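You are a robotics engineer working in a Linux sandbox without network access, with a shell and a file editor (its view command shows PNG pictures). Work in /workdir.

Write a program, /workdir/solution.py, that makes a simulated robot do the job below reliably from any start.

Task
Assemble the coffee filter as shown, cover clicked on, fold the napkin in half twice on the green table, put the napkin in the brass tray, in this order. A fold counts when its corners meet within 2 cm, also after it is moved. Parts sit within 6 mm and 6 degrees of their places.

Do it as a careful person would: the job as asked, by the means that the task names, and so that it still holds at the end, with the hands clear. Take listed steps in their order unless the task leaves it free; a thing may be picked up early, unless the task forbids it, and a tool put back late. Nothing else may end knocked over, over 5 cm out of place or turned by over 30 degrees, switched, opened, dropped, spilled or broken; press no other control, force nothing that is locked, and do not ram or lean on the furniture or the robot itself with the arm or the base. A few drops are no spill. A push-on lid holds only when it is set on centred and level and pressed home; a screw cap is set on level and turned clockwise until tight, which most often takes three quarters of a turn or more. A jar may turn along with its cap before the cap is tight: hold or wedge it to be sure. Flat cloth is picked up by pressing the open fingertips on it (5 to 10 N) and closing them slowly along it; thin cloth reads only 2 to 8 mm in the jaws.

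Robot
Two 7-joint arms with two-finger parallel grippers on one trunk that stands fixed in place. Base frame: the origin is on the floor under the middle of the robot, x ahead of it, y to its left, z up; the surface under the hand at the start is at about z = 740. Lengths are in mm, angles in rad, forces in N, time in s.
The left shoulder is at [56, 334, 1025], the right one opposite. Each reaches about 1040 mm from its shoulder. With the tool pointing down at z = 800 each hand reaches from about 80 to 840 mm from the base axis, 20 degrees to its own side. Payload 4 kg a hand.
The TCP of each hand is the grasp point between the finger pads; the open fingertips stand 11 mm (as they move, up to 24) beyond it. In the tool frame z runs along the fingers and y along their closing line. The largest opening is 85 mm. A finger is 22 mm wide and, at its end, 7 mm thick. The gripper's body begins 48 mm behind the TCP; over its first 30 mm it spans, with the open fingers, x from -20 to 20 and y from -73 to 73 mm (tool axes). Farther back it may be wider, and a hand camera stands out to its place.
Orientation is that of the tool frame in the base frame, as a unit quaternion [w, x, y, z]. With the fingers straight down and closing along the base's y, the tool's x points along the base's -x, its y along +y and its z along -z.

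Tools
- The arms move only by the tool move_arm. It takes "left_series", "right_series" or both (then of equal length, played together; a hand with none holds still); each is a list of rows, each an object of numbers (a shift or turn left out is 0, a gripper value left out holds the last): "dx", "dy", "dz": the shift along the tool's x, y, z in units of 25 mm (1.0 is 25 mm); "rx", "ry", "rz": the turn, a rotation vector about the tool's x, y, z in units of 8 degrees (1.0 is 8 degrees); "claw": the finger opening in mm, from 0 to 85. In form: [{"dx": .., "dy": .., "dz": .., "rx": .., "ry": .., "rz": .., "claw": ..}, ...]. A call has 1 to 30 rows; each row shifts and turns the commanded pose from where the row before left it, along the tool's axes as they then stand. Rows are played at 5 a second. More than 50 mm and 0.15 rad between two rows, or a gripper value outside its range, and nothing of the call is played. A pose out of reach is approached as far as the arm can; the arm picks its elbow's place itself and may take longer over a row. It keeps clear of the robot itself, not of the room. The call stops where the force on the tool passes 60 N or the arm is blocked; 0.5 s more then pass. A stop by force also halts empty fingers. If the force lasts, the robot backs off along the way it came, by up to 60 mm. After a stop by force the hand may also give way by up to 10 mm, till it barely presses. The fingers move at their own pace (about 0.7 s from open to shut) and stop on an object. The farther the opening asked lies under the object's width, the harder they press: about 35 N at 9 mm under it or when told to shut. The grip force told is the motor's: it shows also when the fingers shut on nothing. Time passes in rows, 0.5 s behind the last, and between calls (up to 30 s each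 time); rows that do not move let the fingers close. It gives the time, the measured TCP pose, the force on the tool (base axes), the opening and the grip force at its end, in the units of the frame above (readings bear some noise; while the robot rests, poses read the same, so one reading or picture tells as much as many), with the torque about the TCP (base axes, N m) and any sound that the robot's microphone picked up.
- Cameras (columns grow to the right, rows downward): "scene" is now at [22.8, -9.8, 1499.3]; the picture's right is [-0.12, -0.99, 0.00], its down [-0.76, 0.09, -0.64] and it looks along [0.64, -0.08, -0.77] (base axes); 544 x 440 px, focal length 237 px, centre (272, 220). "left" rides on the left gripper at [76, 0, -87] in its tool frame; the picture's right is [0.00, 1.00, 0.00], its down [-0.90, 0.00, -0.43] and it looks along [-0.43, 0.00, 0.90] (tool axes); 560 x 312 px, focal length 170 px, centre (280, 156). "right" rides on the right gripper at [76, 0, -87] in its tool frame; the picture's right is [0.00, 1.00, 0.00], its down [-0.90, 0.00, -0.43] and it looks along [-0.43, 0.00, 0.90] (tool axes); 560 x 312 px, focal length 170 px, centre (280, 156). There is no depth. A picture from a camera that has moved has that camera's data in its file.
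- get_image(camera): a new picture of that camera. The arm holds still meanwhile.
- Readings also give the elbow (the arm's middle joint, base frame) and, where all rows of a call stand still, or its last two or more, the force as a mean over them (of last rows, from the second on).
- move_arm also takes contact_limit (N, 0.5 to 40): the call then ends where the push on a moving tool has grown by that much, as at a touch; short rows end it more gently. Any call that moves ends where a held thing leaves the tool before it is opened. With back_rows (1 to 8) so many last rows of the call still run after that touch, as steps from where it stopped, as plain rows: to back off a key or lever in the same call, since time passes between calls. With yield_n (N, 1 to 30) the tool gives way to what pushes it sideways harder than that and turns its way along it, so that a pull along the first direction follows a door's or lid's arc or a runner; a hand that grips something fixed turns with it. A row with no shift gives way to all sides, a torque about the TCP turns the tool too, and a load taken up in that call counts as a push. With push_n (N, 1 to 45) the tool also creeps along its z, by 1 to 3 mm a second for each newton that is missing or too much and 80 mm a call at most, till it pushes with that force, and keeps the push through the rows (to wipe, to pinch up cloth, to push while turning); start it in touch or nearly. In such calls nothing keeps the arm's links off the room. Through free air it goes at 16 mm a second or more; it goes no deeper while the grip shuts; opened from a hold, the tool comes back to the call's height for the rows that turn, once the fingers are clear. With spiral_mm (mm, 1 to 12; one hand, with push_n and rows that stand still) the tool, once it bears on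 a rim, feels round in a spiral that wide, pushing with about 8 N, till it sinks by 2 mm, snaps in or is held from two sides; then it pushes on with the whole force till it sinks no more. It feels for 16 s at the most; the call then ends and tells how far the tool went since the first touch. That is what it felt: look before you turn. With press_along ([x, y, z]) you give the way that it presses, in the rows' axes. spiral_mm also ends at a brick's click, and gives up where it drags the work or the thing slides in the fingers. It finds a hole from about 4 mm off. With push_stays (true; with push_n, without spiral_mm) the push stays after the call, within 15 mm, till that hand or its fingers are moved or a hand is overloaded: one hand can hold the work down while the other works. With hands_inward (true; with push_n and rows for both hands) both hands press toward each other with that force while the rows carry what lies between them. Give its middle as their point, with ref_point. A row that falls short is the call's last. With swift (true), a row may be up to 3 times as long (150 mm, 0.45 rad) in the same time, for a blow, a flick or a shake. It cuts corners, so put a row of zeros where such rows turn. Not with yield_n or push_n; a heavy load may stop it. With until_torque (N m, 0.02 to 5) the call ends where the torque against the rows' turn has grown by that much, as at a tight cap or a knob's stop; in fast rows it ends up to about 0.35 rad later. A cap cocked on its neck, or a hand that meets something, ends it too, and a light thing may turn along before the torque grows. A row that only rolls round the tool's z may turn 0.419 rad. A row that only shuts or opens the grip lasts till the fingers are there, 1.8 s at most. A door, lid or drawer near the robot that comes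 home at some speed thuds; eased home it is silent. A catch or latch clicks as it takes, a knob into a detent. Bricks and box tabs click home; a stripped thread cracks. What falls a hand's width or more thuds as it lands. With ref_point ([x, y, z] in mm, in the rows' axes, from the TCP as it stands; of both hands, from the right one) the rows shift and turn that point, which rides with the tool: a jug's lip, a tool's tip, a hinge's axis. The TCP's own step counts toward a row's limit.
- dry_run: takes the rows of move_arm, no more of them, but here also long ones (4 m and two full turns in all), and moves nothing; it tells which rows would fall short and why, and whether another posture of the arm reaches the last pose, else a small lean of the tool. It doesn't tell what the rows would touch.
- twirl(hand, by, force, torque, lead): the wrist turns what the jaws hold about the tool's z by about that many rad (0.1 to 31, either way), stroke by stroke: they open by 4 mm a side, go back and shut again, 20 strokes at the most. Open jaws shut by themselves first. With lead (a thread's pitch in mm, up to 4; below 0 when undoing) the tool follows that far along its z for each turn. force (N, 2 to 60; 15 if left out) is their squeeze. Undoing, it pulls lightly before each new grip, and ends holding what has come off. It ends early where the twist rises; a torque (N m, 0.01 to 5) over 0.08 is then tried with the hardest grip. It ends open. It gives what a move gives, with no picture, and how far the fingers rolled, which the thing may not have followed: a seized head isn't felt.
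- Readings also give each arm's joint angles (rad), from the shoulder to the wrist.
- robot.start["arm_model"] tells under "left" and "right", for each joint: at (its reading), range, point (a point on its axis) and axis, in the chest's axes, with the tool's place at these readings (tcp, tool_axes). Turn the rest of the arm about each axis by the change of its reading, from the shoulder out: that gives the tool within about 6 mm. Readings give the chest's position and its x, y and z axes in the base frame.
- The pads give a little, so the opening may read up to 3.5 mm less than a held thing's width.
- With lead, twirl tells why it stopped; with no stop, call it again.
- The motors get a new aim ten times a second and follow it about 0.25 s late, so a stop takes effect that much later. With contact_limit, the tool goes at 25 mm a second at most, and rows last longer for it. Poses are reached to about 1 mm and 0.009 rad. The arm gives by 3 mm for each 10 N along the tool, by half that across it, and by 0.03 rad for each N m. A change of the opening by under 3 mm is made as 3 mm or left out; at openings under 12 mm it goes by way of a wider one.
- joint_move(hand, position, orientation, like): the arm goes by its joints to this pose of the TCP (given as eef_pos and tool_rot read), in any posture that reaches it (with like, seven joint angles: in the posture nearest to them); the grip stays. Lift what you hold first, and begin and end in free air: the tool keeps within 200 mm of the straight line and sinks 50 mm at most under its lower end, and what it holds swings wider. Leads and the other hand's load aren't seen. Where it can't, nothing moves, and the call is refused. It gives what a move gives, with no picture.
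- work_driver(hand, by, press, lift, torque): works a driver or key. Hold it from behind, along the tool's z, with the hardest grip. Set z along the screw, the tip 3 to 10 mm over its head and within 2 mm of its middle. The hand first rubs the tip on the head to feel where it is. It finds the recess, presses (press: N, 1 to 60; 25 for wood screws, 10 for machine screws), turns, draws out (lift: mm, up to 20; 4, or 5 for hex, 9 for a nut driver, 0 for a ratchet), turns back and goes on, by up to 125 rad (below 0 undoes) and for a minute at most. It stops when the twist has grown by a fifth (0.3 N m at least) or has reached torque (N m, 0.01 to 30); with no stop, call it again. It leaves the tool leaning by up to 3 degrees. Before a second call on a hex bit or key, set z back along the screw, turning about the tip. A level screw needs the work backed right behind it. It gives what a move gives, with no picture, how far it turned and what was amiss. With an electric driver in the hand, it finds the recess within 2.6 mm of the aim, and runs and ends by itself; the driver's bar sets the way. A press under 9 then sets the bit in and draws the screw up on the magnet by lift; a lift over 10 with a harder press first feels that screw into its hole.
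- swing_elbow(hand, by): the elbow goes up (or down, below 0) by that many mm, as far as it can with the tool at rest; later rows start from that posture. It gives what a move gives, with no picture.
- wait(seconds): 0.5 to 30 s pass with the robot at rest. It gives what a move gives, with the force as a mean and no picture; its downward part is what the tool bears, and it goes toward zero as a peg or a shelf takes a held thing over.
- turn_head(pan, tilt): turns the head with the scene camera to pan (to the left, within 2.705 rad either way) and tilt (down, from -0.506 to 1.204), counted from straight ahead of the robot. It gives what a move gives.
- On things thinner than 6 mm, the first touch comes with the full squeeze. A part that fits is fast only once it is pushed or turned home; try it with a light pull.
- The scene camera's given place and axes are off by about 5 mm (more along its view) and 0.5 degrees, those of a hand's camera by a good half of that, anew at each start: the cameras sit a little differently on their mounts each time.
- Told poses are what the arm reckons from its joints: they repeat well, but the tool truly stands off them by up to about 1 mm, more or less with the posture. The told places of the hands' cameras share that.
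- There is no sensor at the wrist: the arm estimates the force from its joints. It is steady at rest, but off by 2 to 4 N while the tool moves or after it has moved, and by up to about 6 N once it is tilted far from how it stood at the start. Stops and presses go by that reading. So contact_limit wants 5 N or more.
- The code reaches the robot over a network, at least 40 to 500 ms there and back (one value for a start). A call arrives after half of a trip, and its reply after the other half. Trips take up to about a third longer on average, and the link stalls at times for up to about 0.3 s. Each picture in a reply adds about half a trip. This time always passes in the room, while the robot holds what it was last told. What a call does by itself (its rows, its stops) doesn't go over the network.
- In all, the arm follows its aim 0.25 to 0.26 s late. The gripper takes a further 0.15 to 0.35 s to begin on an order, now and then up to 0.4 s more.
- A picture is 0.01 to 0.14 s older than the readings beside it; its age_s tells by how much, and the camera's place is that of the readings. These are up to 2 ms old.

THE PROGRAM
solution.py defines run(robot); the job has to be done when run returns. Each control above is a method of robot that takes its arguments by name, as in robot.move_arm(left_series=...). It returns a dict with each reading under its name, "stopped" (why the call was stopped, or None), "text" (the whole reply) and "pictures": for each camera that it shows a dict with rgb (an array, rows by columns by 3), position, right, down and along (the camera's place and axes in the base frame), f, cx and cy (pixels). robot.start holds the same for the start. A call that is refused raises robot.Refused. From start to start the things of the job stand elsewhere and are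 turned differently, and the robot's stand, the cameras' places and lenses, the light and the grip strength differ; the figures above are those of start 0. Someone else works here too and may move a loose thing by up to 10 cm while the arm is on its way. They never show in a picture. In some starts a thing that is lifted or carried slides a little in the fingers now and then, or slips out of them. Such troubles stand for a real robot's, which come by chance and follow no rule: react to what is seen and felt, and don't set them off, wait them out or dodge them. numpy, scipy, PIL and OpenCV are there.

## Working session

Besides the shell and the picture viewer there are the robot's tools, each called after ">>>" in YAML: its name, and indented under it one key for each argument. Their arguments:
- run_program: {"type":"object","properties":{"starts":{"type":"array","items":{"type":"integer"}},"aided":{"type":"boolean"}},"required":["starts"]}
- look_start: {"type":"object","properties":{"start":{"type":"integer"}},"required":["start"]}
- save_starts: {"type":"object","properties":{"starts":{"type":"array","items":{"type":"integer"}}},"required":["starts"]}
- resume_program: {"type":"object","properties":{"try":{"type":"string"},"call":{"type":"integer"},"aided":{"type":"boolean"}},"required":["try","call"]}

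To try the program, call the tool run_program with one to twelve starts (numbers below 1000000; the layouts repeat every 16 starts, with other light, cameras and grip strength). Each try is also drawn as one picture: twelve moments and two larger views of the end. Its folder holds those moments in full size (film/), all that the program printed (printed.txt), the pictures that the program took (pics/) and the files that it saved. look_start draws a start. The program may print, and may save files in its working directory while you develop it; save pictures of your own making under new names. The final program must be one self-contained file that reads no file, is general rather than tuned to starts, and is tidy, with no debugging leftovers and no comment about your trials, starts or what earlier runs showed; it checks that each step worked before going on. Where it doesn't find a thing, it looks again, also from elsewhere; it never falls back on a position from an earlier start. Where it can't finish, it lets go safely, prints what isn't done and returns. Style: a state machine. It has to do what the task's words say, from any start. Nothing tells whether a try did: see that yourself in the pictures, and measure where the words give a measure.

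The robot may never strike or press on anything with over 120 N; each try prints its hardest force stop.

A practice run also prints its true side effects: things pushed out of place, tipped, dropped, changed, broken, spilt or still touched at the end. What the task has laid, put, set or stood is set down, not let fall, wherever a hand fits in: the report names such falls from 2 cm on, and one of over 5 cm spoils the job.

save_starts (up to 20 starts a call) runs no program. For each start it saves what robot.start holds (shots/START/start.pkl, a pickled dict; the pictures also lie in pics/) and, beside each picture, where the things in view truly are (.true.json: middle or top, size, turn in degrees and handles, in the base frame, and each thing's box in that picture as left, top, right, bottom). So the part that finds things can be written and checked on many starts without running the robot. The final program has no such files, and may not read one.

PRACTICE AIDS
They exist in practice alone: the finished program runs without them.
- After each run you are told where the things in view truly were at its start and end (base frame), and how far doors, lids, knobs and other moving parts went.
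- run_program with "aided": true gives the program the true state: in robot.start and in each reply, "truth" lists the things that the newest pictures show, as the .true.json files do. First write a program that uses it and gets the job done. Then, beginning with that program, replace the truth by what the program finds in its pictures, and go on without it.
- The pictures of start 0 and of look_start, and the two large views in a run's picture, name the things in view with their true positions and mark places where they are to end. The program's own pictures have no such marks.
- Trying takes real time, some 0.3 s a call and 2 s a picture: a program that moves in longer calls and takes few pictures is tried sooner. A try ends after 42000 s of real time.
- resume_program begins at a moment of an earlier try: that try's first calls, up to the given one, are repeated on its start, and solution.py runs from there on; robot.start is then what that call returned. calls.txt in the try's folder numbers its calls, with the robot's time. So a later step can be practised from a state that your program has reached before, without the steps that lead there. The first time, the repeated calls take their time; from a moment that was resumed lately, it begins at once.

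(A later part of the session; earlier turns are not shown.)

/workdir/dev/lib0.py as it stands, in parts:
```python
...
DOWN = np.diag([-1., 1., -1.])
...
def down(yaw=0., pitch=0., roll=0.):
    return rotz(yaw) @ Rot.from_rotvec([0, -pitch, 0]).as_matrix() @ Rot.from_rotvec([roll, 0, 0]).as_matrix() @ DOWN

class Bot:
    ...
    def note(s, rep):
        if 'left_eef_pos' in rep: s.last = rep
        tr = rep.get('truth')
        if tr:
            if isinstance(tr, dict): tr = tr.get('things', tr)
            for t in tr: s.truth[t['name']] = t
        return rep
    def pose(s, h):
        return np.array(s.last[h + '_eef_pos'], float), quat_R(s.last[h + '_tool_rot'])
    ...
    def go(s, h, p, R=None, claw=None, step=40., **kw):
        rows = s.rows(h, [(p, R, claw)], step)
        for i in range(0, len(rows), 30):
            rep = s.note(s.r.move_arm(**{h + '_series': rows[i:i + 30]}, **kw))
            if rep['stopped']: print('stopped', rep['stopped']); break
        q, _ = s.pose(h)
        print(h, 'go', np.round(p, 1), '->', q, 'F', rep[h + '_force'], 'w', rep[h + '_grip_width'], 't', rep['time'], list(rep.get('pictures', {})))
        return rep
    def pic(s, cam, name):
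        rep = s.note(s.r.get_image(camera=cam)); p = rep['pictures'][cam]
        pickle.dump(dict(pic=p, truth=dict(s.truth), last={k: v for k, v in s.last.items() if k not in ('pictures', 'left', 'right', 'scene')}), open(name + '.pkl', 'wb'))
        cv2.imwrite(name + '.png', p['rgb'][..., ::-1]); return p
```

>>> run_program:
  starts: [4]
  aided: true

```text
start 4: the program ran to its end; ended at 45 s after 34 calls; force stops 0; side effects: none; picture: runs/002_start4/film.png
truly, at the start (base frame, mm): drip saucer middle [728.0, 240.0, 746.0], turned 15.0 degrees; filter pot middle [697.0, 350.0, 770.0], turned 158.0 degrees; coffee chamber middle [605.0, 407.0, 773.0], turned -55.0 degrees; plunger middle [426.0, 239.0, 756.0], turned 177.0 degrees; filter cover middle [528.0, 292.0, 752.0], turned -119.0 degrees; napkin middle [609.0, -9.0, 740.0], its own corners [[456.0, 189.0, 741.0], [415.0, -152.0, 741.0], [754.0, -199.0, 741.0], [794.0, 141.0, 741.0]], 100% lying open; green table top [712.0, 0.0, 740.0], turned -90.0 degrees; tray top [607.0, -335.0, 744.0], turned -88.0 degrees; brass tray middle [607.0, -335.0, 751.0], turned -88.0 degrees; leaflet middle [914.0, 213.0, 873.0], turned -94.0 degrees; coffee beaker middle [880.0, -250.0, 775.0], turned 90.0 degrees
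truly, at the end (base frame, mm): drip saucer middle [728.0, 240.0, 746.0], turned 15.0 degrees; filter pot middle [697.0, 350.0, 770.0], turned 158.0 degrees; coffee chamber middle [605.0, 407.0, 773.0], turned -55.0 degrees; plunger middle [426.0, 239.0, 756.0], turned 177.0 degrees; filter cover middle [528.0, 292.0, 752.0], turned -119.0 degrees; napkin middle [609.0, -9.0, 740.0], its own corners [[456.0, 189.0, 741.0], [415.0, -152.0, 741.0], [754.0, -199.0, 741.0], [794.0, 141.0, 741.0]], 100% lying open; green table top [712.0, 0.0, 740.0], turned -90.0 degrees; tray top [607.0, -335.0, 744.0], turned -88.0 degrees; brass tray middle [607.0, -335.0, 751.0], turned -88.0 degrees; leaflet middle [914.0, 213.0, 873.0], turned -94.0 degrees; coffee beaker middle [880.0, -250.0, 775.0], turned 90.0 degrees
28.2, 1023.0]
right_tool_rot: [0.001, 0.0, 1.0, 0.0]
right_force: [-0.2, -0.1, 0.3]
right_torque: [-0.04, 0.0, 0.08]
right_grip_width: 85.2
right_grip_force: 0.0
right_joint angles: [0.033, 0.588, -0.681, 1.251, 0.361, 1.421, 2.461]
right_elbow: [290.1, -329.0, 1377.2]
left joints allow a turn about the tool's z of: [6.283, -0.873]
chest position: [-0.1, 0.0, 1024.8]
chest axes: [[1.0, 0.0, 0.0], [0.0, 1.0, 0.0], [0.0, 0.0, 1.0]]
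head pan, tilt: [0.007, 0.942] dict_keys(['stopped', 'text', 'time', 'left_eef_pos', 'left_tool_rot', 'left_force', 'left_torque', 'left_grip_width', 'left_grip_force', 'left_joint angles', 'left_elbow', 'right_eef_pos', 'right_tool_rot', 'right_force', 'right_torque', 'right_grip_width', 'right_grip_force', 'right_joint angles', 'right_elbow', "left joints allow a turn about the tool's z of", 'chest position', 'chest axes', 'head pan, tilt', 'truth', 'pictures'])
left go [805.3 133.  982.2] -> [805.6 134.  982.3] F [0.2, 0.5, -0.2] w 85.2 t 4.7 []
left go [805.3 313.  912.2] -> [804.7 311.4 911.8] F [-0.5, 0.5, 2.3] w 85.2 t 7.9 []
left go [805.3 133.  912.2] -> [806.2 133.1 913.1] F [0.8, 0.4, 0.4] w 85.2 t 10.2 []
left go [600 300 950] -> [599.1 300.  949.4] F [1.3, 0.0, 0.2] w 85.2 t 13.2 []
left go [728. 240. 880.] -> [728.  240.7 880.2] F [0.9, 0.7, 0.8] w 85.2 t 15.6 []
left go [728. 240. 774.] -> [728.2 241.2 772.1] F [0.0, 0.6, 0.8] w 85.2 t 18.3 []
left go [728. 240. 880.] -> [727.2 238.2 880.1] F [-0.5, 0.3, -1.5] w 85.2 t 21.0 []
left go [697. 350. 880.] -> [697.2 349.8 880.8] F [0.0, -0.4, -0.3] w 85.2 t 22.5 []
left go [697. 350. 822.] -> [697.3 350.5 822.1] F [-0.5, 0.6, -0.3] w 85.2 t 24.3 []
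left go [697. 350. 880.] -> [696.7 350.5 879.2] F [-0.2, 0.9, 0.6] w 85.2 t 26.1 []
left go [605. 407. 880.] -> [604.8 405.9 880.4] F [-0.3, 1.3, -0.5] w 85.2 t 27.7 []
left go [605. 407. 828.] -> [605.1 407.8 827. ] F [-1.3, 0.5, 0.2] w 85.2 t 29.6 []
left go [605. 407. 880.] -> [604.7 407.3 881.2] F [1.3, 0.3, 0.4] w 85.2 t 31.5 []
left go [426. 239. 880.] -> [425.6 239.1 879.3] F [0.9, 0.3, 0.9] w 85.2 t 33.8 []
left go [426. 239. 794.] -> [426.5 238.9 794.2] F [1.1, 0.5, 0.7] w 85.2 t 36.6 []
left go [426. 239. 880.] -> [426.8 239.1 880.2] F [1.8, 0.0, 0.3] w 85.2 t 38.5 []
left go [528. 292. 880.] -> [528.3 292.  879.6] F [1.2, 1.1, 1.2] w 85.2 t 40.0 []
left go [528. 292. 787.] -> [528.4 292.4 787. ] F [-0.2, 0.5, -0.8] w 85.2 t 42.0 []
left go [528. 292. 880.] -> [527.6 291.7 880. ] F [-0.2, 0.6, -0.3] w 85.2 t 44.7 []
```

```bash
cd /workdir; ls runs/002_start4 runs/002_start4/*/ | head -80; head -c 1500 runs/002_start4/printed.txt; cd runs/002_start4; python3 -c "
import cv2,numpy as np,glob,os
d='.' if os.path.exists('leaf0.png') else 'files'
im=[cv2.resize(cv2.imread(f'{d}/leaf{i}.png'),None,fx=1.7,fy=1.7,interpolation=cv2.INTER_CUBIC) for i in range(4)]
cv2.imwrite('/workdir/pics/v.png',np.vstack([np.hstack(im[:2]),np.hstack(im[2:])]))
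"
```

```text
runs/002_start4:
calls.txt
chamber_a.pkl
chamber_a.png
chamber_b.pkl
chamber_b.png
cover_a.pkl
cover_a.png
cover_b.pkl
cover_b.png
film
film.png
leaf0.pkl
leaf0.png
leaf1.pkl
leaf1.png
leaf2.pkl
leaf2.png
leaf3.pkl
leaf3.png
pics
plunger_a.pkl
plunger_a.png
plunger_b.pkl
plunger_b.png
pot_a.pkl
pot_a.png
pot_b.pkl
pot_b.png
printed.txt
saucer_a.pkl
saucer_a.png
saucer_b.pkl
saucer_b.png
solution.py

runs/002_start4/film/:
00_0s.png
01_5s.png
02_10s.png
03_10s.png
04_16s.png
05_21s.png
06_26s.png
07_32s.png
08_37s.png
09_37s.png
10_42s.png
11_45s.png

runs/002_start4/pics/:
000_left.json
000_left.png
000_right.json
000_right.png
000_scene.json
000_scene.png
002_left.json
002_left.png
004_left.json
004_left.png
007_left.json
007_left.png
010_left.json
010_left.png
014_left.json
014_left.png
016_left.json
016_left.png
020_left.json
020_left.png
022_left.json
022_left.png
026_left.json
026_left.png
028_left.json
028_left.png
032_left.json
032_left.png
035_left.json
[{'name': 'drip saucer', 'centre': [728.0, 240.0, 746.0], 'size': [88.0, 88.0, 12.0], 'yaw': 15.0, 'tilt': 0, 'foot_top_z': [740.0, 752.0]}, {'name': 'filter pot', 'centre': [697.0, 350.0, 770.0], 'size': [54.0, 54.0, 60.0], 'yaw': 158.0, 'tilt': 0, 'foot_top_z': [740.0, 800.0]}, {'name': 'coffee chamber', 'centre': [605.0, 407.0, 773.0], 'size': [54.0, 54.0, 66.0], 'yaw': -55.0, 'tilt': 0, 'foot_top_z': [740.0, 806.0]}, {'name': 'plunger', 'centre': [426.0, 239.0, 756.0], 'size': [46.0, 46.0, 32.0], 'yaw': 177.0, 'tilt': 0, 'foot_top_z': [740.0, 772.0]}, {'name': 'filter cover', 'centre': [528.0, 292.0, 752.0], 'size': [61.0, 61.0, 25.0], 'yaw': -119.0, 'tilt': 0, 'foot_top_z': [740.0, 765.0]}, {'name': 'napkin', 'centre': [609.0, -9.0, 740.0], 'corners': [[415.0, -152.0, 741.0], [754.0, -199.0, 741.0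], [794.0, 141.0, 741.0], [456.0, 189.0, 741.0]], 'top_z': 742.0, 'own_corners': [[456.0, 189.0, 741.0], [415.0, -152.0, 741.0], [754.0, -199.0, 741.0], [794.0, 141.0, 741.0]], 'lies_open': 1.0}, {'name': 'green table', 'top': [712.0, 0.0, 740.0], 'size': [1220.0, 685.0], 'yaw': -90.0}, {'name': 'tray', 'top': [607.0, -335.0, 744.0], 'size': [234.0, 234.0], 'yaw': -88.0}, {'name': 'brass tray', 'centre': [607.0, -335.0, 751.0], 'size': [240.0, 240.0, 22.0], 'yaw': -88.0, 'tilt': 0, 'foot_top_z': [740.0, 762.0]}, {'name': 'leaflet', 'centre': [914.0, 213.0, 873.0], 'size': [420.0, 193.0, 265.0], 'yaw': -94.0, 'tilt': 0, 'foot_top_z': [740.0, 1005.0]}, {'name': 'coffee beaker', 'c
```

View /workdir/pics/v.png

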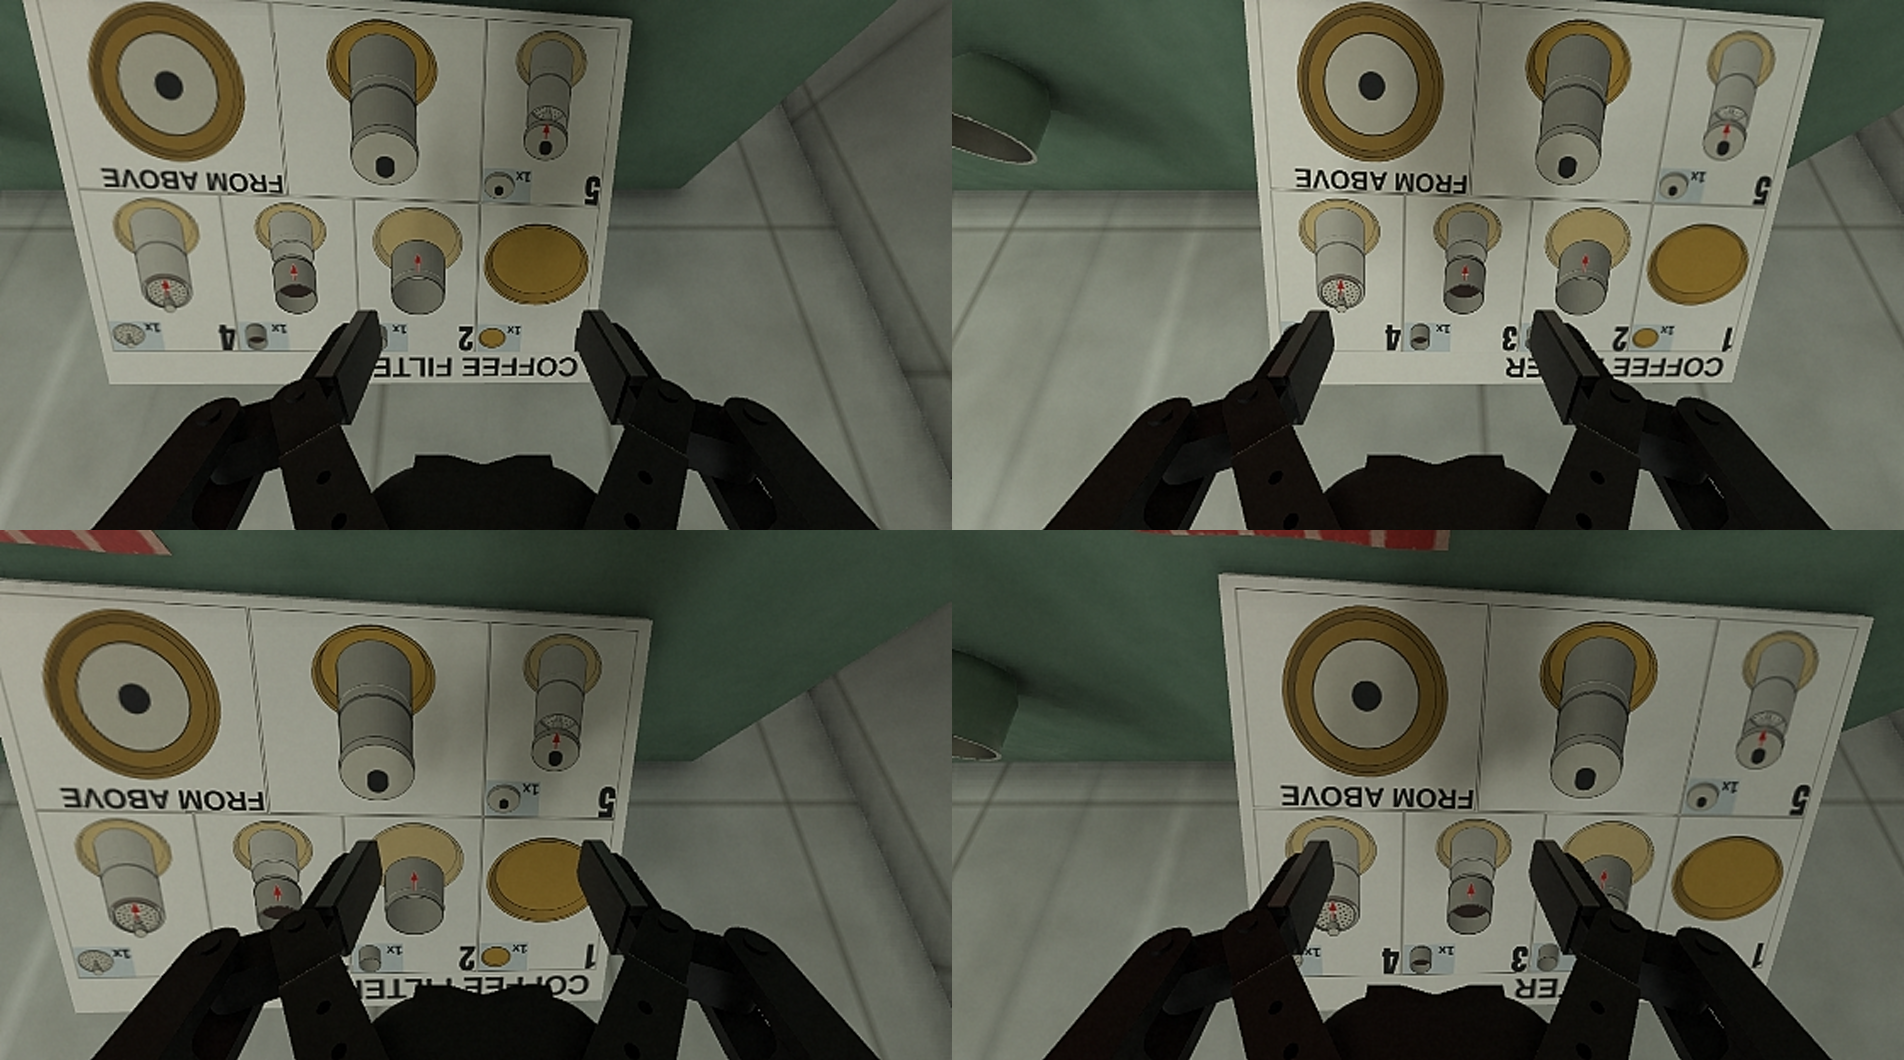

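```bash
cd /workdir/runs/002_start4; python3 -c "
import cv2,numpy as np
rows=[]
for s in 'ab':
  im=[cv2.resize(cv2.imread(f'{n}_{s}.png')[70:260,180:380],None,fx=2,fy=2,interpolation=cv2.INTER_CUBIC) for n in ['saucer','pot','chamber','plunger','cover']]
  rows.append(np.hstack(im))
cv2.imwrite('/workdir/pics/v.png',np.vstack(rows))
im=cv2.imread('leaf1.png')[::-1,::-1][80:312,40:400]
cv2.imwrite('/workdir/pics/v2.png',cv2.resize(im,None,fx=4,fy=4,interpolation=cv2.INTER_CUBIC))
"; cat calls.txt | head -8 | cut -c1-250
```

```text
1 2.3 s move_arm
2 2.7 s get_image
3 4.7 s move_arm
4 5.1 s get_image
5 7.9 s move_arm
6 8.2 s get_image
7 10.2 s move_arm
8 10.6 s get_image
```

View /workdir/pics/v.png

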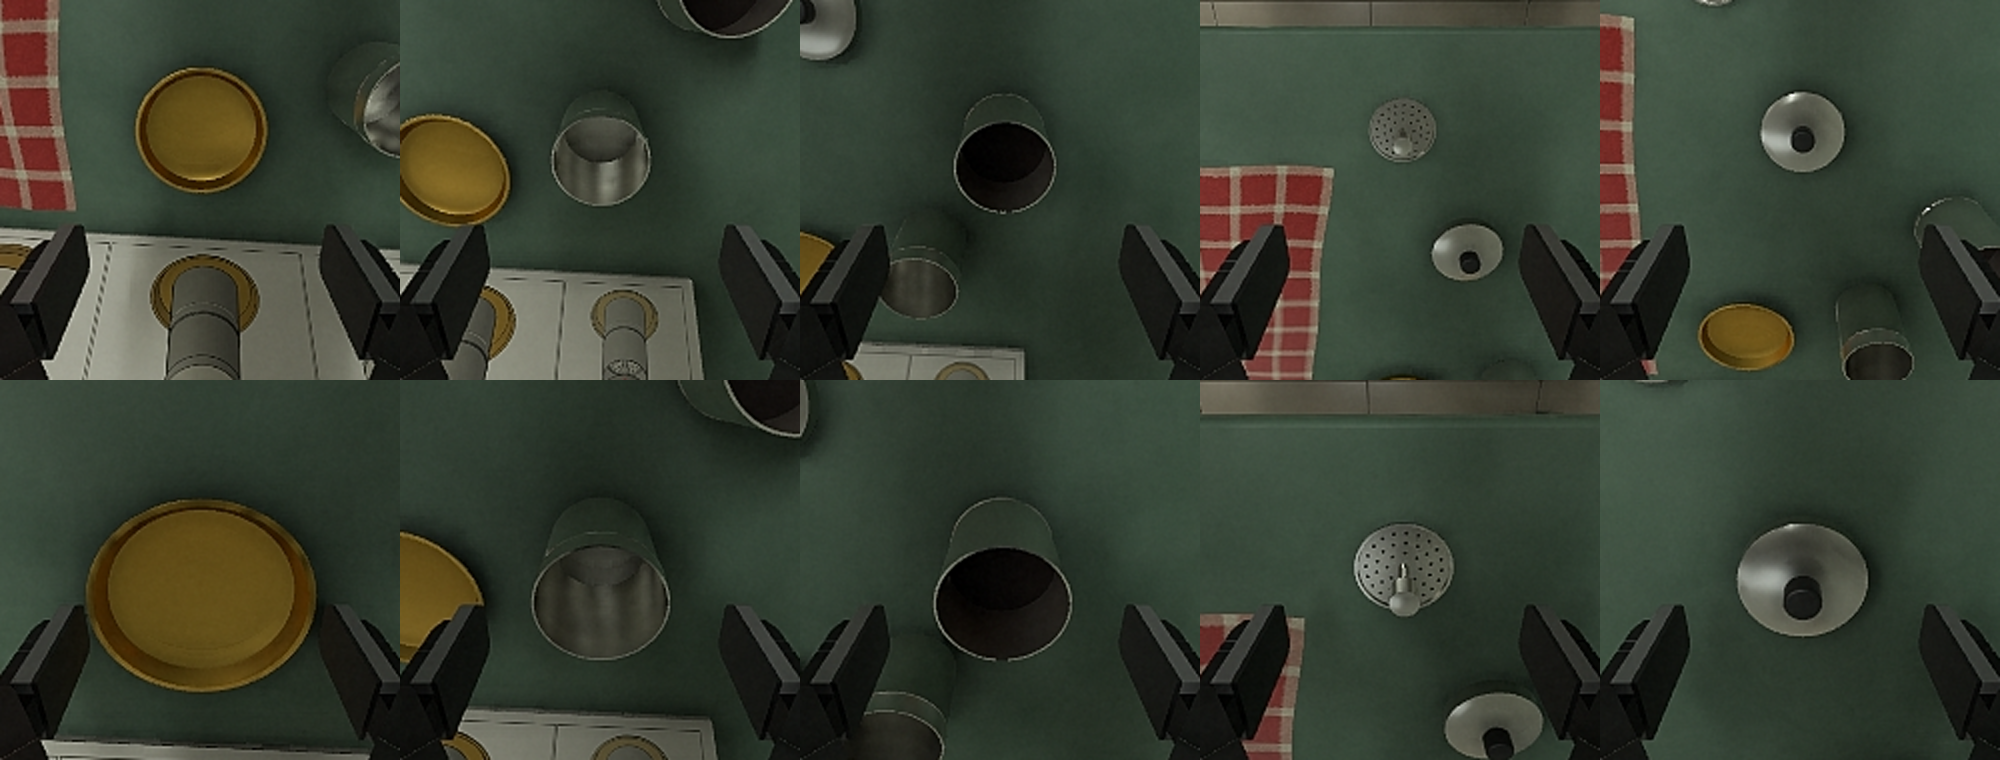

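View /workdir/pics/v2.png

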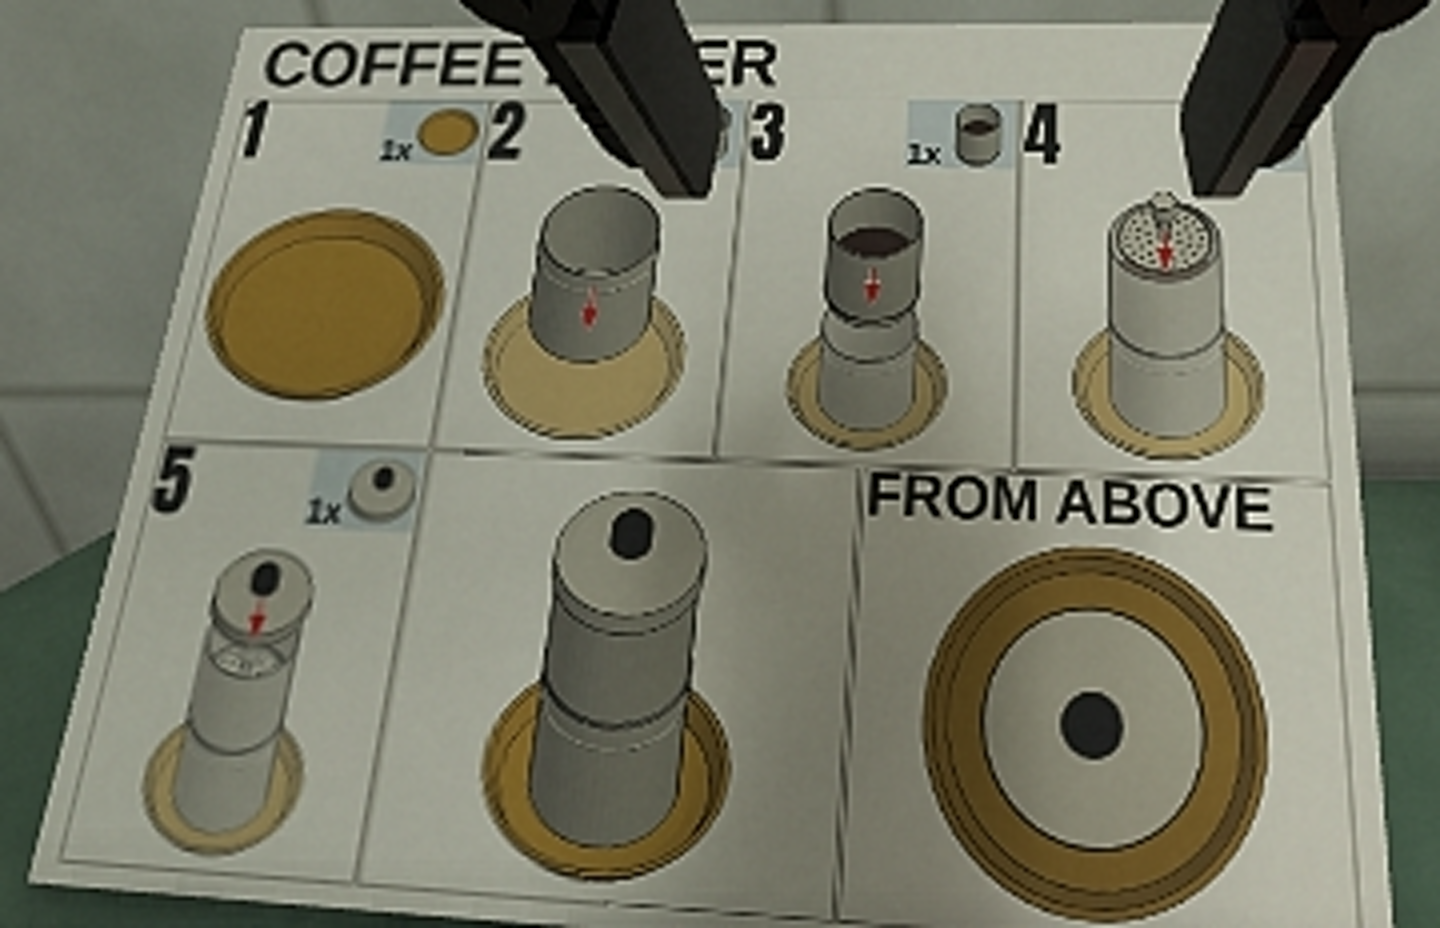

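```bash
cd /workdir
cat > dev/e2.py <<'E'
def show(b, rep, h='left', tag=''):
    p, R = b.pose(h)
    print(tag, rep['time'], p, np.round(Rot.from_matrix(R @ DOWN.T).as_rotvec(), 4), 'F', rep[h + '_force'], 'w', rep[h + '_grip_width'], rep[h + '_grip_force'], rep['stopped'])
    known = ('time', 'left_', 'right_', 'chest', 'head', 'left joints', 'right joints')
    for l in rep['text'].split('\n'):
        if not l.startswith(known): print('    |', l)
def run(robot):
    t0 = time.time()
    b = Bot(robot); T = b.truth
    def mv(rows, tag='', **kw):
        rep = b.note(robot.move_arm(left_series=rows, **kw)); show(b, rep, tag=tag); return rep
    def fine(p, claw=None):
        b.go('left', p, down(), claw); b.go('left', p, down(), claw)
    b.go('left', [600, 300, 900], down())
    for i in range(3): mv([{}], 'zero')
    for i in range(6): mv([{'dx': 0.012}], 'dx.3')
    for i in range(3): mv([{'dy': 0.04}], 'dy1')
    for i in range(3): mv([{'dy': -0.04}], 'dy-1')
    for i in range(2):
        mv([{'dz': 1}], 'dz25'); mv([{'dz': -1}], 'dz-25')
    S = np.array(T['drip saucer']['centre'])
    def pick(n, z, claw0=85):
        c = np.array(T[n]['centre'])
        b.go('left', [c[0], c[1], 900], down(), claw0)
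        fine([c[0], c[1], z])
        mv([{'claw': 0}], 'grip')
        b.pic('left', n.split()[-1] + '_g')
        print(T[n])
        b.go('left', [c[0], c[1], 950], down())
    def state():
        for n in ['drip saucer', 'filter pot', 'coffee chamber', 'plunger', 'filter cover']: print('   ', T[n])
    def put(n, z, claw=85):
        b.go('left', [S[0], S[1], 950], down())
        fine([S[0], S[1], z])
        b.pic('left', n + '_over')
        mv([{'dz': 0.08}] * 25, 'down', contact_limit=8)
        b.pic('left', n + '_in'); state()
        mv([{'claw': claw}], 'open')
        b.go('left', [S[0], S[1], 950], down())
        b.pic('left', n + '_done'); state()
    pick('filter pot', 790); put('pot', 800)
    pick('coffee chamber', 795); put('chamber', 865)
    pick('plunger', 784, 50); put('plunger', 915, 25)
    pick('filter cover', 778, 50); put('cover', 910, 50)
    mv([{'claw': 0}], 'shut')
    b.go('left', [S[0], S[1], 915], down())
    mv([{'dz': 0.08}] * 25, 'down', contact_limit=8)
    b.pic('left', 'press0'); state()
    mv([{}] * 15, 'push', push_n=45)
    b.pic('left', 'press1'); state()
    b.go('left', [S[0], S[1], 950], down())
    b.pic('left', 'press2'); state()
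    print('real', time.time() - t0)
E
cat dev/lib0.py dev/e2.py > solution.py
```

```text
(no output)
```

>>> run_program:
  starts: [4]
  aided: true

```text
start 4: the program ran to its end; ended at 140 s after 88 calls; force stops 0; side effects: none; picture: runs/003_start4/film.png
truly, at the start (base frame, mm): drip saucer middle [728.0, 240.0, 746.0], turned 15.0 degrees; filter pot middle [697.0, 350.0, 770.0], turned 158.0 degrees; coffee chamber middle [605.0, 407.0, 773.0], turned -55.0 degrees; plunger middle [426.0, 239.0, 756.0], turned 177.0 degrees; filter cover middle [528.0, 292.0, 752.0], turned -119.0 degrees; napkin middle [609.0, -9.0, 740.0], its own corners [[456.0, 189.0, 741.0], [415.0, -152.0, 741.0], [754.0, -199.0, 741.0], [794.0, 141.0, 741.0]], 100% lying open; green table top [712.0, 0.0, 740.0], turned -90.0 degrees; tray top [607.0, -335.0, 744.0], turned -88.0 degrees; brass tray middle [607.0, -335.0, 751.0], turned -88.0 degrees; leaflet middle [914.0, 213.0, 873.0], turned -94.0 degrees; coffee beaker middle [880.0, -250.0, 775.0], turned 90.0 degrees
truly, at the end (base frame, mm): drip saucer middle [729.0, 240.0, 746.0], turned 16.0 degrees; filter pot middle [764.0, 373.0, 770.0], turned 154.0 degrees; coffee chamber middle [729.0, 240.0, 776.0], turned -57.0 degrees; filter cover middle [729.0, 240.0, 814.0], turned -117.0 degrees; napkin middle [609.0, -9.0, 740.0], its own corners [[456.0, 189.0, 741.0], [415.0, -152.0, 741.0], [754.0, -199.0, 741.0], [794.0, 141.0, 741.0]], 100% lying open; green table top [712.0, 0.0, 740.0], turned -90.0 degrees; tray top [607.0, -335.0, 744.0], turned -88.0 degrees; leaflet middle [914.0, 213.0, 873.0], turned -94.0 degrees; brass tray middle [607.0, -335.0, 751.0], turned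 -88.0 degrees; coffee beaker middle [880.0, -250.0, 775.0], turned 90.0 degrees
 [-0.3, -0.3, -0.2] w 0.0 t 127.4 []
down 133.2 [728.1 239.6 865. ] [-0.004  0.004 -0.004] F [0.0, 0.2, 0.4] w 0.0 16.0 None
    {'name': 'drip saucer', 'centre': [728.0, 240.0, 746.0], 'size': [88.0, 88.0, 12.0], 'yaw': 16.0, 'tilt': 0, 'foot_top_z': [740.0, 752.0]}
    {'name': 'filter pot', 'centre': [764.0, 373.0, 770.0], 'size': [54.0, 54.0, 60.0], 'yaw': 154.0, 'tilt': 0, 'foot_top_z': [740.0, 800.0]}
    {'name': 'coffee chamber', 'centre': [728.0, 240.0, 776.0], 'size': [54.0, 54.0, 66.0], 'yaw': -57.0, 'tilt': 0, 'foot_top_z': [743.0, 809.0]}
    {'name': 'plunger', 'centre': [728.0, 239.0, 791.0], 'size': [46.0, 46.0, 32.0], 'yaw': 175.0, 'tilt': 0, 'foot_top_z': [775.0, 807.0]}
    {'name': 'filter cover', 'centre': [728.0, 240.0, 815.0], 'size': [61.0, 61.0, 25.0], 'yaw': -118.0, 'tilt': 0, 'foot_top_z': [802.0, 827.0]}
push 137.6 [729.7 240.4 849.6] [-0.004 -0.012 -0.006] F [-13.2, 2.3, 44.6] w 0.0 10.6 None
    | heard: snap
    {'name': 'drip saucer', 'centre': [729.0, 240.0, 746.0], 'size': [88.0, 88.0, 12.0], 'yaw': 16.0, 'tilt': 0, 'foot_top_z': [740.0, 752.0]}
    {'name': 'filter pot', 'centre': [764.0, 373.0, 770.0], 'size': [54.0, 54.0, 60.0], 'yaw': 154.0, 'tilt': 0, 'foot_top_z': [740.0, 800.0]}
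    {'name': 'coffee chamber', 'centre': [730.0, 240.0, 776.0], 'size': [54.0, 54.0, 66.0], 'yaw': -57.0, 'tilt': 0, 'foot_top_z': [743.0, 809.0]}
    {'name': 'plunger', 'centre': [730.0, 239.0, 791.0], 'size': [46.0, 46.0, 32.0], 'yaw': 175.0, 'tilt': 0, 'foot_top_z': [775.0, 807.0]}
    {'name': 'filter cover', 'centre': [730.0, 240.0, 814.0], 'size': [61.0, 61.0, 25.0], 'yaw': -118.0, 'tilt': 0, 'foot_top_z': [801.0, 826.0]}
left go [728. 240. 950.] -> [727.1 239.7 915.1] F [-0.1, 0.6, -0.7] w 0.0 t 139.6 []
    {'name': 'drip saucer', 'centre': [729.0, 240.0, 746.0], 'size': [88.0, 88.0, 12.0], 'yaw': 16.0, 'tilt': 0, 'foot_top_z': [740.0, 752.0]}
    {'name': 'filter pot', 'centre': [764.0, 373.0, 770.0], 'size': [54.0, 54.0, 60.0], 'yaw': 154.0, 'tilt': 0, 'foot_top_z': [740.0, 800.0]}
    {'name': 'coffee chamber', 'centre': [729.0, 240.0, 776.0], 'size': [54.0, 54.0, 66.0], 'yaw': -57.0, 'tilt': 0, 'foot_top_z': [743.0, 809.0]}
    {'name': 'plunger', 'centre': [729.0, 239.0, 791.0], 'size': [46.0, 46.0, 32.0], 'yaw': 175.0, 'tilt': 0, 'foot_top_z': [775.0, 807.0]}
    {'name': 'filter cover', 'centre': [729.0, 240.0, 814.0], 'size': [61.0, 61.0, 25.0], 'yaw': -117.0, 'tilt': 0, 'foot_top_z': [801.0, 826.0]}
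real 338.56941771507263
```

```bash
cd /workdir; cat runs/003_start4/printed.txt | sed -e "s/'size': \[[^]]*\], //" -e "s/'name': //" | cut -c1-200 | awk '!s[$0]++'
```

```text
left go [600 300 900] -> [600.2 300.2 900.1] F [0.8, 0.3, 0.6] w 85.2 t 1.5 []
zero 2.6 [599.7 300.1 899.8] [ 0.    -0.002  0.   ] F [1.2, 0.6, 0.4] w 85.2 0.0 None
zero 3.7 [599.7 300.1 899.8] [ 0.    -0.002  0.   ] F [1.2, 0.6, 0.5] w 85.2 0.0 None
zero 4.7 [599.7 300.1 899.8] [ 0.    -0.002  0.   ] F [1.2, 0.6, 0.4] w 85.2 0.1 None
dx.3 5.8 [599.7 300.1 899.8] [ 0.    -0.002  0.   ] F [1.2, 0.6, 0.4] w 85.2 0.1 None
dx.3 6.8 [599.7 300.1 899.8] [ 0.    -0.002  0.   ] F [1.1, 0.7, 0.4] w 85.2 0.0 None
dx.3 7.9 [598.6 300.  899.8] [ 0.    -0.002  0.   ] F [1.3, 0.5, 0.5] w 85.2 0.0 None
dx.3 8.9 [598.6 300.1 899.8] [ 0.    -0.002  0.   ] F [1.4, 0.5, 0.5] w 85.2 0.0 None
dx.3 10.0 [598.6 300.1 899.8] [ 0.    -0.002  0.   ] F [1.4, 0.4, 0.5] w 85.2 0.1 None
dx.3 11.1 [598.6 300.1 899.8] [ 0.    -0.002  0.   ] F [1.4, 0.4, 0.5] w 85.2 0.1 None
dy1 12.1 [597.8 301.1 899.7] [ 0.    -0.002  0.   ] F [1.4, 0.5, 0.1] w 85.2 0.0 None
dy1 13.2 [598.  302.3 899.6] [ 0.    -0.002  0.   ] F [1.5, 0.0, 0.0] w 85.2 0.1 None
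dy1 14.2 [597.9 303.3 899.7] [ 0.    -0.002  0.   ] F [1.3, 0.0, -0.2] w 85.2 0.0 None
dy-1 15.3 [597.6 302.  899.7] [ 0.    -0.002  0.   ] F [1.3, 0.0, 0.2] w 85.2 0.1 None
dy-1 16.4 [597.7 300.8 899.6] [ 0.    -0.002  0.   ] F [1.5, 0.4, -0.2] w 85.2 0.1 None
dy-1 17.4 [597.8 300.  899.8] [ 0.    -0.002  0.   ] F [1.5, 0.7, 0.1] w 85.2 0.0 None
dz25 18.5 [598.4 300.5 874.7] [0. 0. 0.] F [0.6, 0.1, 0.3] w 85.2 0.1 None
dz-25 19.7 [598.7 300.3 900.2] [ 0.    -0.002  0.   ] F [-0.1, 1.5, -0.5] w 85.2 0.1 None
dz25 20.7 [598. 300. 875.] [0. 0. 0.] F [-0.8, 0.5, 0.7] w 85.2 0.0 None
dz-25 21.8 [597.9 300.3 900.2] [ 0.    -0.002  0.   ] F [-0.2, 1.0, -0.1] w 85.2 0.1 None
left go [697. 350. 900.] -> [697.5 349.8 900.2] F [0.9, 1.3, 1.5] w 85.2 t 23.4 []
left go [697. 350. 790.] -> [696.4 350.1 789.5] F [0.4, 0.7, 0.3] w 85.2 t 25.0 []
left go [697. 350. 790.] -> [697.5 350.4 790.5] F [0.2, 0.6, 0.5] w 85.2 t 26.1 []
grip 28.1 [697.3 350.3 790.1] [0. 0. 0.] F [0.2, 0.6, 0.5] w 0.0 17.0 None
{'filter pot', 'centre': [764.0, 373.0, 770.0], 'yaw': 154.0, 'tilt': 0, 'foot_top_z': [740.0, 800.0]}
left go [697. 350. 950.] -> [696.8 349.4 950.7] F [-0.4, 1.0, -0.1] w 0.0 t 30.4 []
left go [728. 240. 950.] -> [728.2 239.9 949.2] F [0.6, 0.3, 0.8] w 0.0 t 31.8 []
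left go [728. 240. 800.] -> [728.6 239.4 800.2] F [-0.6, 1.7, 0.8] w 0.0 t 33.4 []
left go [728. 240. 800.] -> [728.4 239.8 800.3] F [-0.5, 1.8, 0.4] w 0.0 t 34.5 []
down 39.9 [727.7 240.1 766.7] [0. 0. 0.] F [0.5, 1.9, 2.5] w 0.0 10.9 stopped in row 20 (left hand): the force on the tool changed by as much as was asked; the commanded pose now lies on the row's lin
    | stopped in row 20 (left hand): the force on the tool changed by as much as was asked; the commanded pose now lies on the row's line, as far along as the tool got
    {'drip saucer', 'centre': [728.0, 240.0, 746.0], 'yaw': 15.0, 'tilt': 0, 'foot_top_z': [740.0, 752.0]}
    {'filter pot', 'centre': [764.0, 373.0, 770.0], 'yaw': 154.0, 'tilt': 0, 'foot_top_z': [740.0, 800.0]}
    {'coffee chamber', 'centre': [605.0, 407.0, 773.0], 'yaw': -55.0, 'tilt': 0, 'foot_top_z': [740.0, 806.0]}
    {'plunger', 'centre': [426.0, 239.0, 756.0], 'yaw': 177.0, 'tilt': 0, 'foot_top_z': [740.0, 772.0]}
    {'filter cover', 'centre': [528.0, 292.0, 752.0], 'yaw': -119.0, 'tilt': 0, 'foot_top_z': [740.0, 765.0]}
open 42.3 [728.  240.  766.2] [-0.002  0.     0.   ] F [0.3, 1.6, 0.7] w 85.2 0.0 None
left go [728. 240. 950.] -> [727.8 240.2 950.5] F [0.1, 0.0, 0.6] w 85.2 t 44.2 []
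    {'drip saucer', 'centre': [728.0, 240.0, 746.0], 'yaw': 16.0, 'tilt': 0, 'foot_top_z': [740.0, 752.0]}
left go [605. 407. 900.] -> [605.3 406.  899.6] F [-0.5, -0.6, 0.8] w 85.2 t 47.6 []
left go [605. 407. 795.] -> [605.  407.3 795.1] F [-0.9, 0.6, 0.7] w 85.2 t 49.9 []
left go [605. 407. 795.] -> [605.  407.3 795.2] F [-0.9, 0.6, 0.7] w 85.2 t 50.9 []
grip 53.1 [604.9 407.2 795.2] [-0.002  0.     0.   ] F [-0.8, 0.7, 0.8] w 53.2 21.5 None
{'coffee chamber', 'centre': [605.0, 407.0, 773.0], 'yaw': -55.0, 'tilt': 0, 'foot_top_z': [740.0, 806.0]}
left go [605. 407. 950.] -> [604.4 406.8 949.3] F [-0.8, 0.7, -0.1] w 53.2 t 56.1 []
left go [728. 240. 950.] -> [728.  239.9 948.3] F [-1.2, 0.8, -1.6] w 53.2 t 58.3 []
left go [728. 240. 865.] -> [728.1 240.8 866. ] F [0.8, 0.4, -1.0] w 53.2 t 60.6 []
left go [728. 240. 865.] -> [728.1 239.5 865.1] F [0.7, 0.3, -0.8] w 53.2 t 61.6 []
down 68.1 [727.7 239.2 815.6] [ 0.002 -0.002  0.002] F [0.2, 0.1, -0.1] w 53.2 20.5 None
    {'coffee chamber', 'centre': [728.0, 240.0, 794.0], 'yaw': -55.0, 'tilt': 0, 'foot_top_z': [760.0, 827.0]}
open 70.2 [727.7 239.5 815.5] [0.002 0.    0.002] F [0.1, 0.4, 0.6] w 85.2 0.1 None
left go [728. 240. 950.] -> [728.1 241.1 949.6] F [0.0, -0.5, -0.1] w 85.2 t 71.9 []
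    {'coffee chamber', 'centre': [728.0, 240.0, 776.0], 'yaw': -57.0, 'tilt': 0, 'foot_top_z': [743.0, 809.0]}
left go [426. 239. 900.] -> [425.7 239.2 899.9] F [1.2, 0.7, 0.8] w 50.3 t 75.2 []
left go [426. 239. 784.] -> [425.8 239.9 784.1] F [-0.9, 0.5, 2.0] w 50.3 t 76.6 []
left go [426. 239. 784.] -> [426.2 238.5 784.5] F [-1.2, 0.7, 1.6] w 50.3 t 77.7 []
grip 79.8 [426.2 238.7 784.5] [-0.002  0.002  0.004] F [-1.1, 0.7, 1.6] w 12.1 20.5 None
{'plunger', 'centre': [426.0, 239.0, 756.0], 'yaw': 177.0, 'tilt': 0, 'foot_top_z': [740.0, 772.0]}
left go [426. 239. 950.] -> [425.5 238.3 950.2] F [0.9, 0.1, -0.3] w 12.1 t 82.2 []
left go [728. 240. 950.] -> [728.3 240.4 948.8] F [0.4, 1.2, 0.0] w 12.1 t 84.9 []
left go [728. 240. 915.] -> [727.  239.9 914.2] F [0.3, 1.3, -1.1] w 12.1 t 86.1 []
left go [728. 240. 915.] -> [728.3 240.4 915. ] F [0.0, 1.1, -0.4] w 12.1 t 87.2 []
down 93.5 [728.8 240.  865. ] [-0.002  0.002 -0.006] F [1.0, 1.8, 1.3] w 12.1 20.3 None
    {'plunger', 'centre': [729.0, 240.0, 837.0], 'yaw': 175.0, 'tilt': 0, 'foot_top_z': [821.0, 853.0]}
open 95.5 [728.9 240.3 865.4] [-0.002  0.002 -0.006] F [0.9, 2.0, 1.4] w 24.8 0.2 None
left go [728. 240. 950.] -> [727.4 240.1 950.8] F [0.8, -0.6, 0.8] w 24.8 t 96.9 []
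    {'plunger', 'centre': [728.0, 239.0, 791.0], 'yaw': 175.0, 'tilt': 0, 'foot_top_z': [775.0, 807.0]}
left go [528. 292. 900.] -> [527.4 291.7 900. ] F [0.3, 1.3, -0.8] w 49.6 t 99.8 []
left go [528. 292. 778.] -> [528.9 292.8 778.2] F [-0.9, 1.2, 0.5] w 49.6 t 101.4 []
left go [528. 292. 778.] -> [527.5 291.5 778.3] F [-1.1, 1.3, 0.1] w 49.6 t 102.5 []
grip 104.3 [527.4 291.7 778.3] [ 0.    -0.004  0.   ] F [-0.9, 1.3, 0.1] w 15.6 20.8 None
{'filter cover', 'centre': [528.0, 292.0, 753.0], 'yaw': -119.0, 'tilt': 0, 'foot_top_z': [740.0, 765.0]}
left go [528. 292. 950.] -> [527.8 291.7 948.9] F [0.1, 1.0, 0.5] w 15.6 t 107.5 []
left go [728. 240. 950.] -> [728.6 241.3 950.7] F [-0.6, 0.1, 0.3] w 15.6 t 110.5 []
left go [728. 240. 910.] -> [728.  239.7 909.4] F [0.6, 0.5, 1.1] w 15.6 t 111.9 []
left go [728. 240. 910.] -> [728.  239.7 910.7] F [0.5, 0.7, 0.1] w 15.6 t 113.0 []
down 119.4 [727.4 240.  860.7] [-0.006  0.006  0.   ] F [-0.3, 1.0, 0.8] w 15.1 20.5 None
    {'filter cover', 'centre': [728.0, 240.0, 830.0], 'yaw': -118.0, 'tilt': 1, 'foot_top_z': [817.0, 843.0]}
open 121.6 [727.5 240.2 861. ] [-0.006  0.006  0.   ] F [-0.2, 1.0, 1.0] w 50.3 0.1 None
left go [728. 240. 950.] -> [728.2 238.7 949.2] F [0.5, 0.7, 0.8] w 50.3 t 123.8 []
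    {'filter cover', 'centre': [728.0, 240.0, 815.0], 'yaw': -118.0, 'tilt': 0, 'foot_top_z': [802.0, 827.0]}
shut 126.2 [728.2 238.7 949.2] [ 0.004 -0.004  0.002] F [0.6, 0.8, 0.9] w 0.0 15.8 None
left go [728. 240. 915.] -> [727.7 239.7 914.8] F [-0.3, -0.3, -0.2] w 0.0 t 127.4 []
down 133.2 [728.1 239.6 865. ] [-0.004  0.004 -0.004] F [0.0, 0.2, 0.4] w 0.0 16.0 None
push 137.6 [729.7 240.4 849.6] [-0.004 -0.012 -0.006] F [-13.2, 2.3, 44.6] w 0.0 10.6 None
    | heard: snap
    {'drip saucer', 'centre': [729.0, 240.0, 746.0], 'yaw': 16.0, 'tilt': 0, 'foot_top_z': [740.0, 752.0]}
    {'coffee chamber', 'centre': [730.0, 240.0, 776.0], 'yaw': -57.0, 'tilt': 0, 'foot_top_z': [743.0, 809.0]}
    {'plunger', 'centre': [730.0, 239.0, 791.0], 'yaw': 175.0, 'tilt': 0, 'foot_top_z': [775.0, 807.0]}
    {'filter cover', 'centre': [730.0, 240.0, 814.0], 'yaw': -118.0, 'tilt': 0, 'foot_top_z': [801.0, 826.0]}
left go [728. 240. 950.] -> [727.1 239.7 915.1] F [-0.1, 0.6, -0.7] w 0.0 t 139.6 []
    {'coffee chamber', 'centre': [729.0, 240.0, 776.0], 'yaw': -57.0, 'tilt': 0, 'foot_top_z': [743.0, 809.0]}
    {'plunger', 'centre': [729.0, 239.0, 791.0], 'yaw': 175.0, 'tilt': 0, 'foot_top_z': [775.0, 807.0]}
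    {'filter cover', 'centre': [729.0, 240.0, 814.0], 'yaw': -117.0, 'tilt': 0, 'foot_top_z': [801.0, 826.0]}
real 338.56941771507263
```

View /workdir/runs/003_start4/film.png

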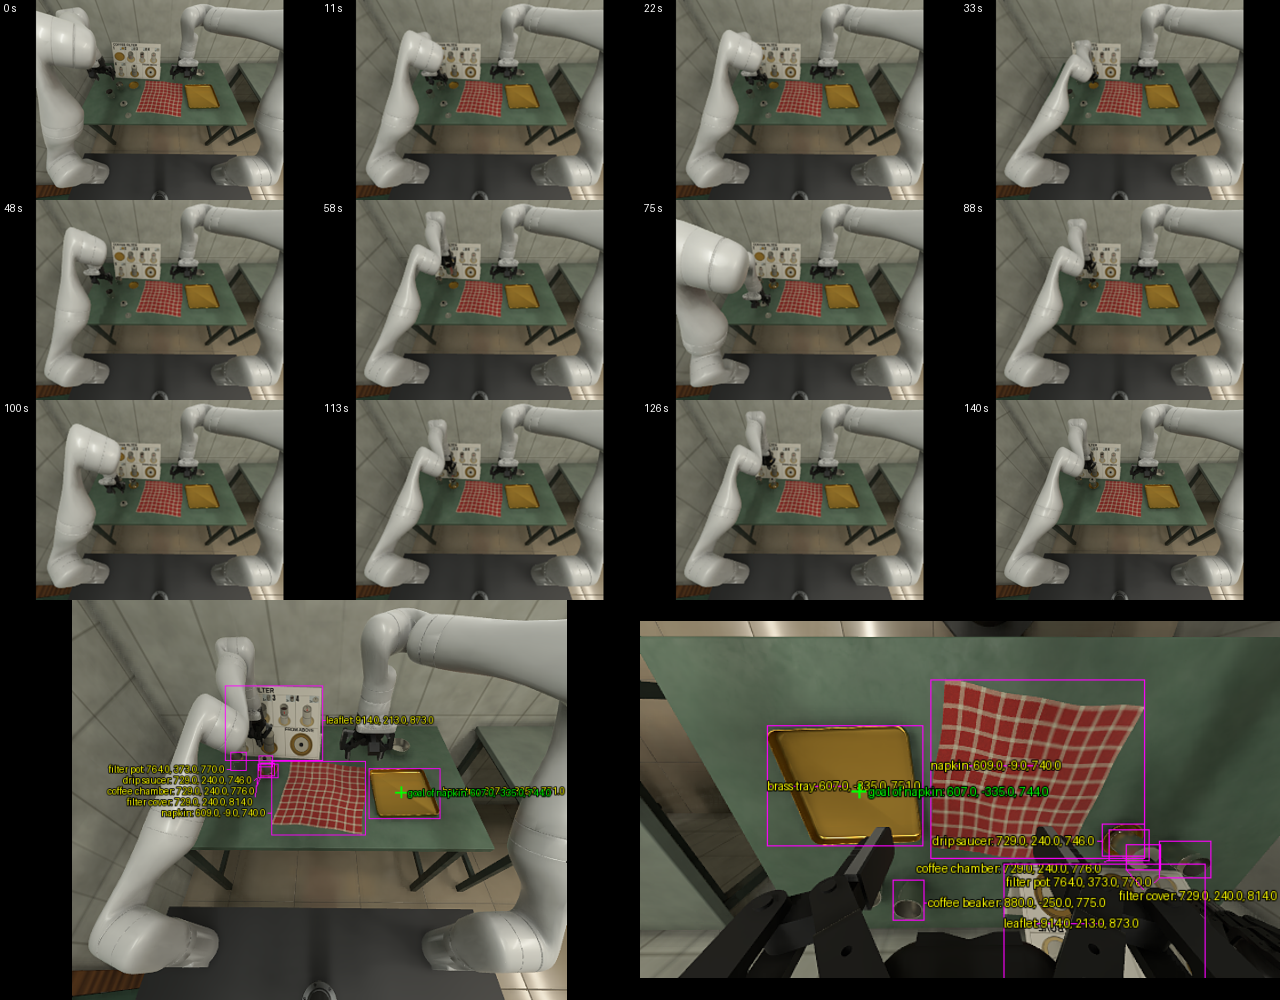

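```bash
cd /workdir
python3 -c "
from PIL import Image
print(Image.open('runs/003_start4/film/00_0s.png').size)"
```

```text
(640, 400)
```

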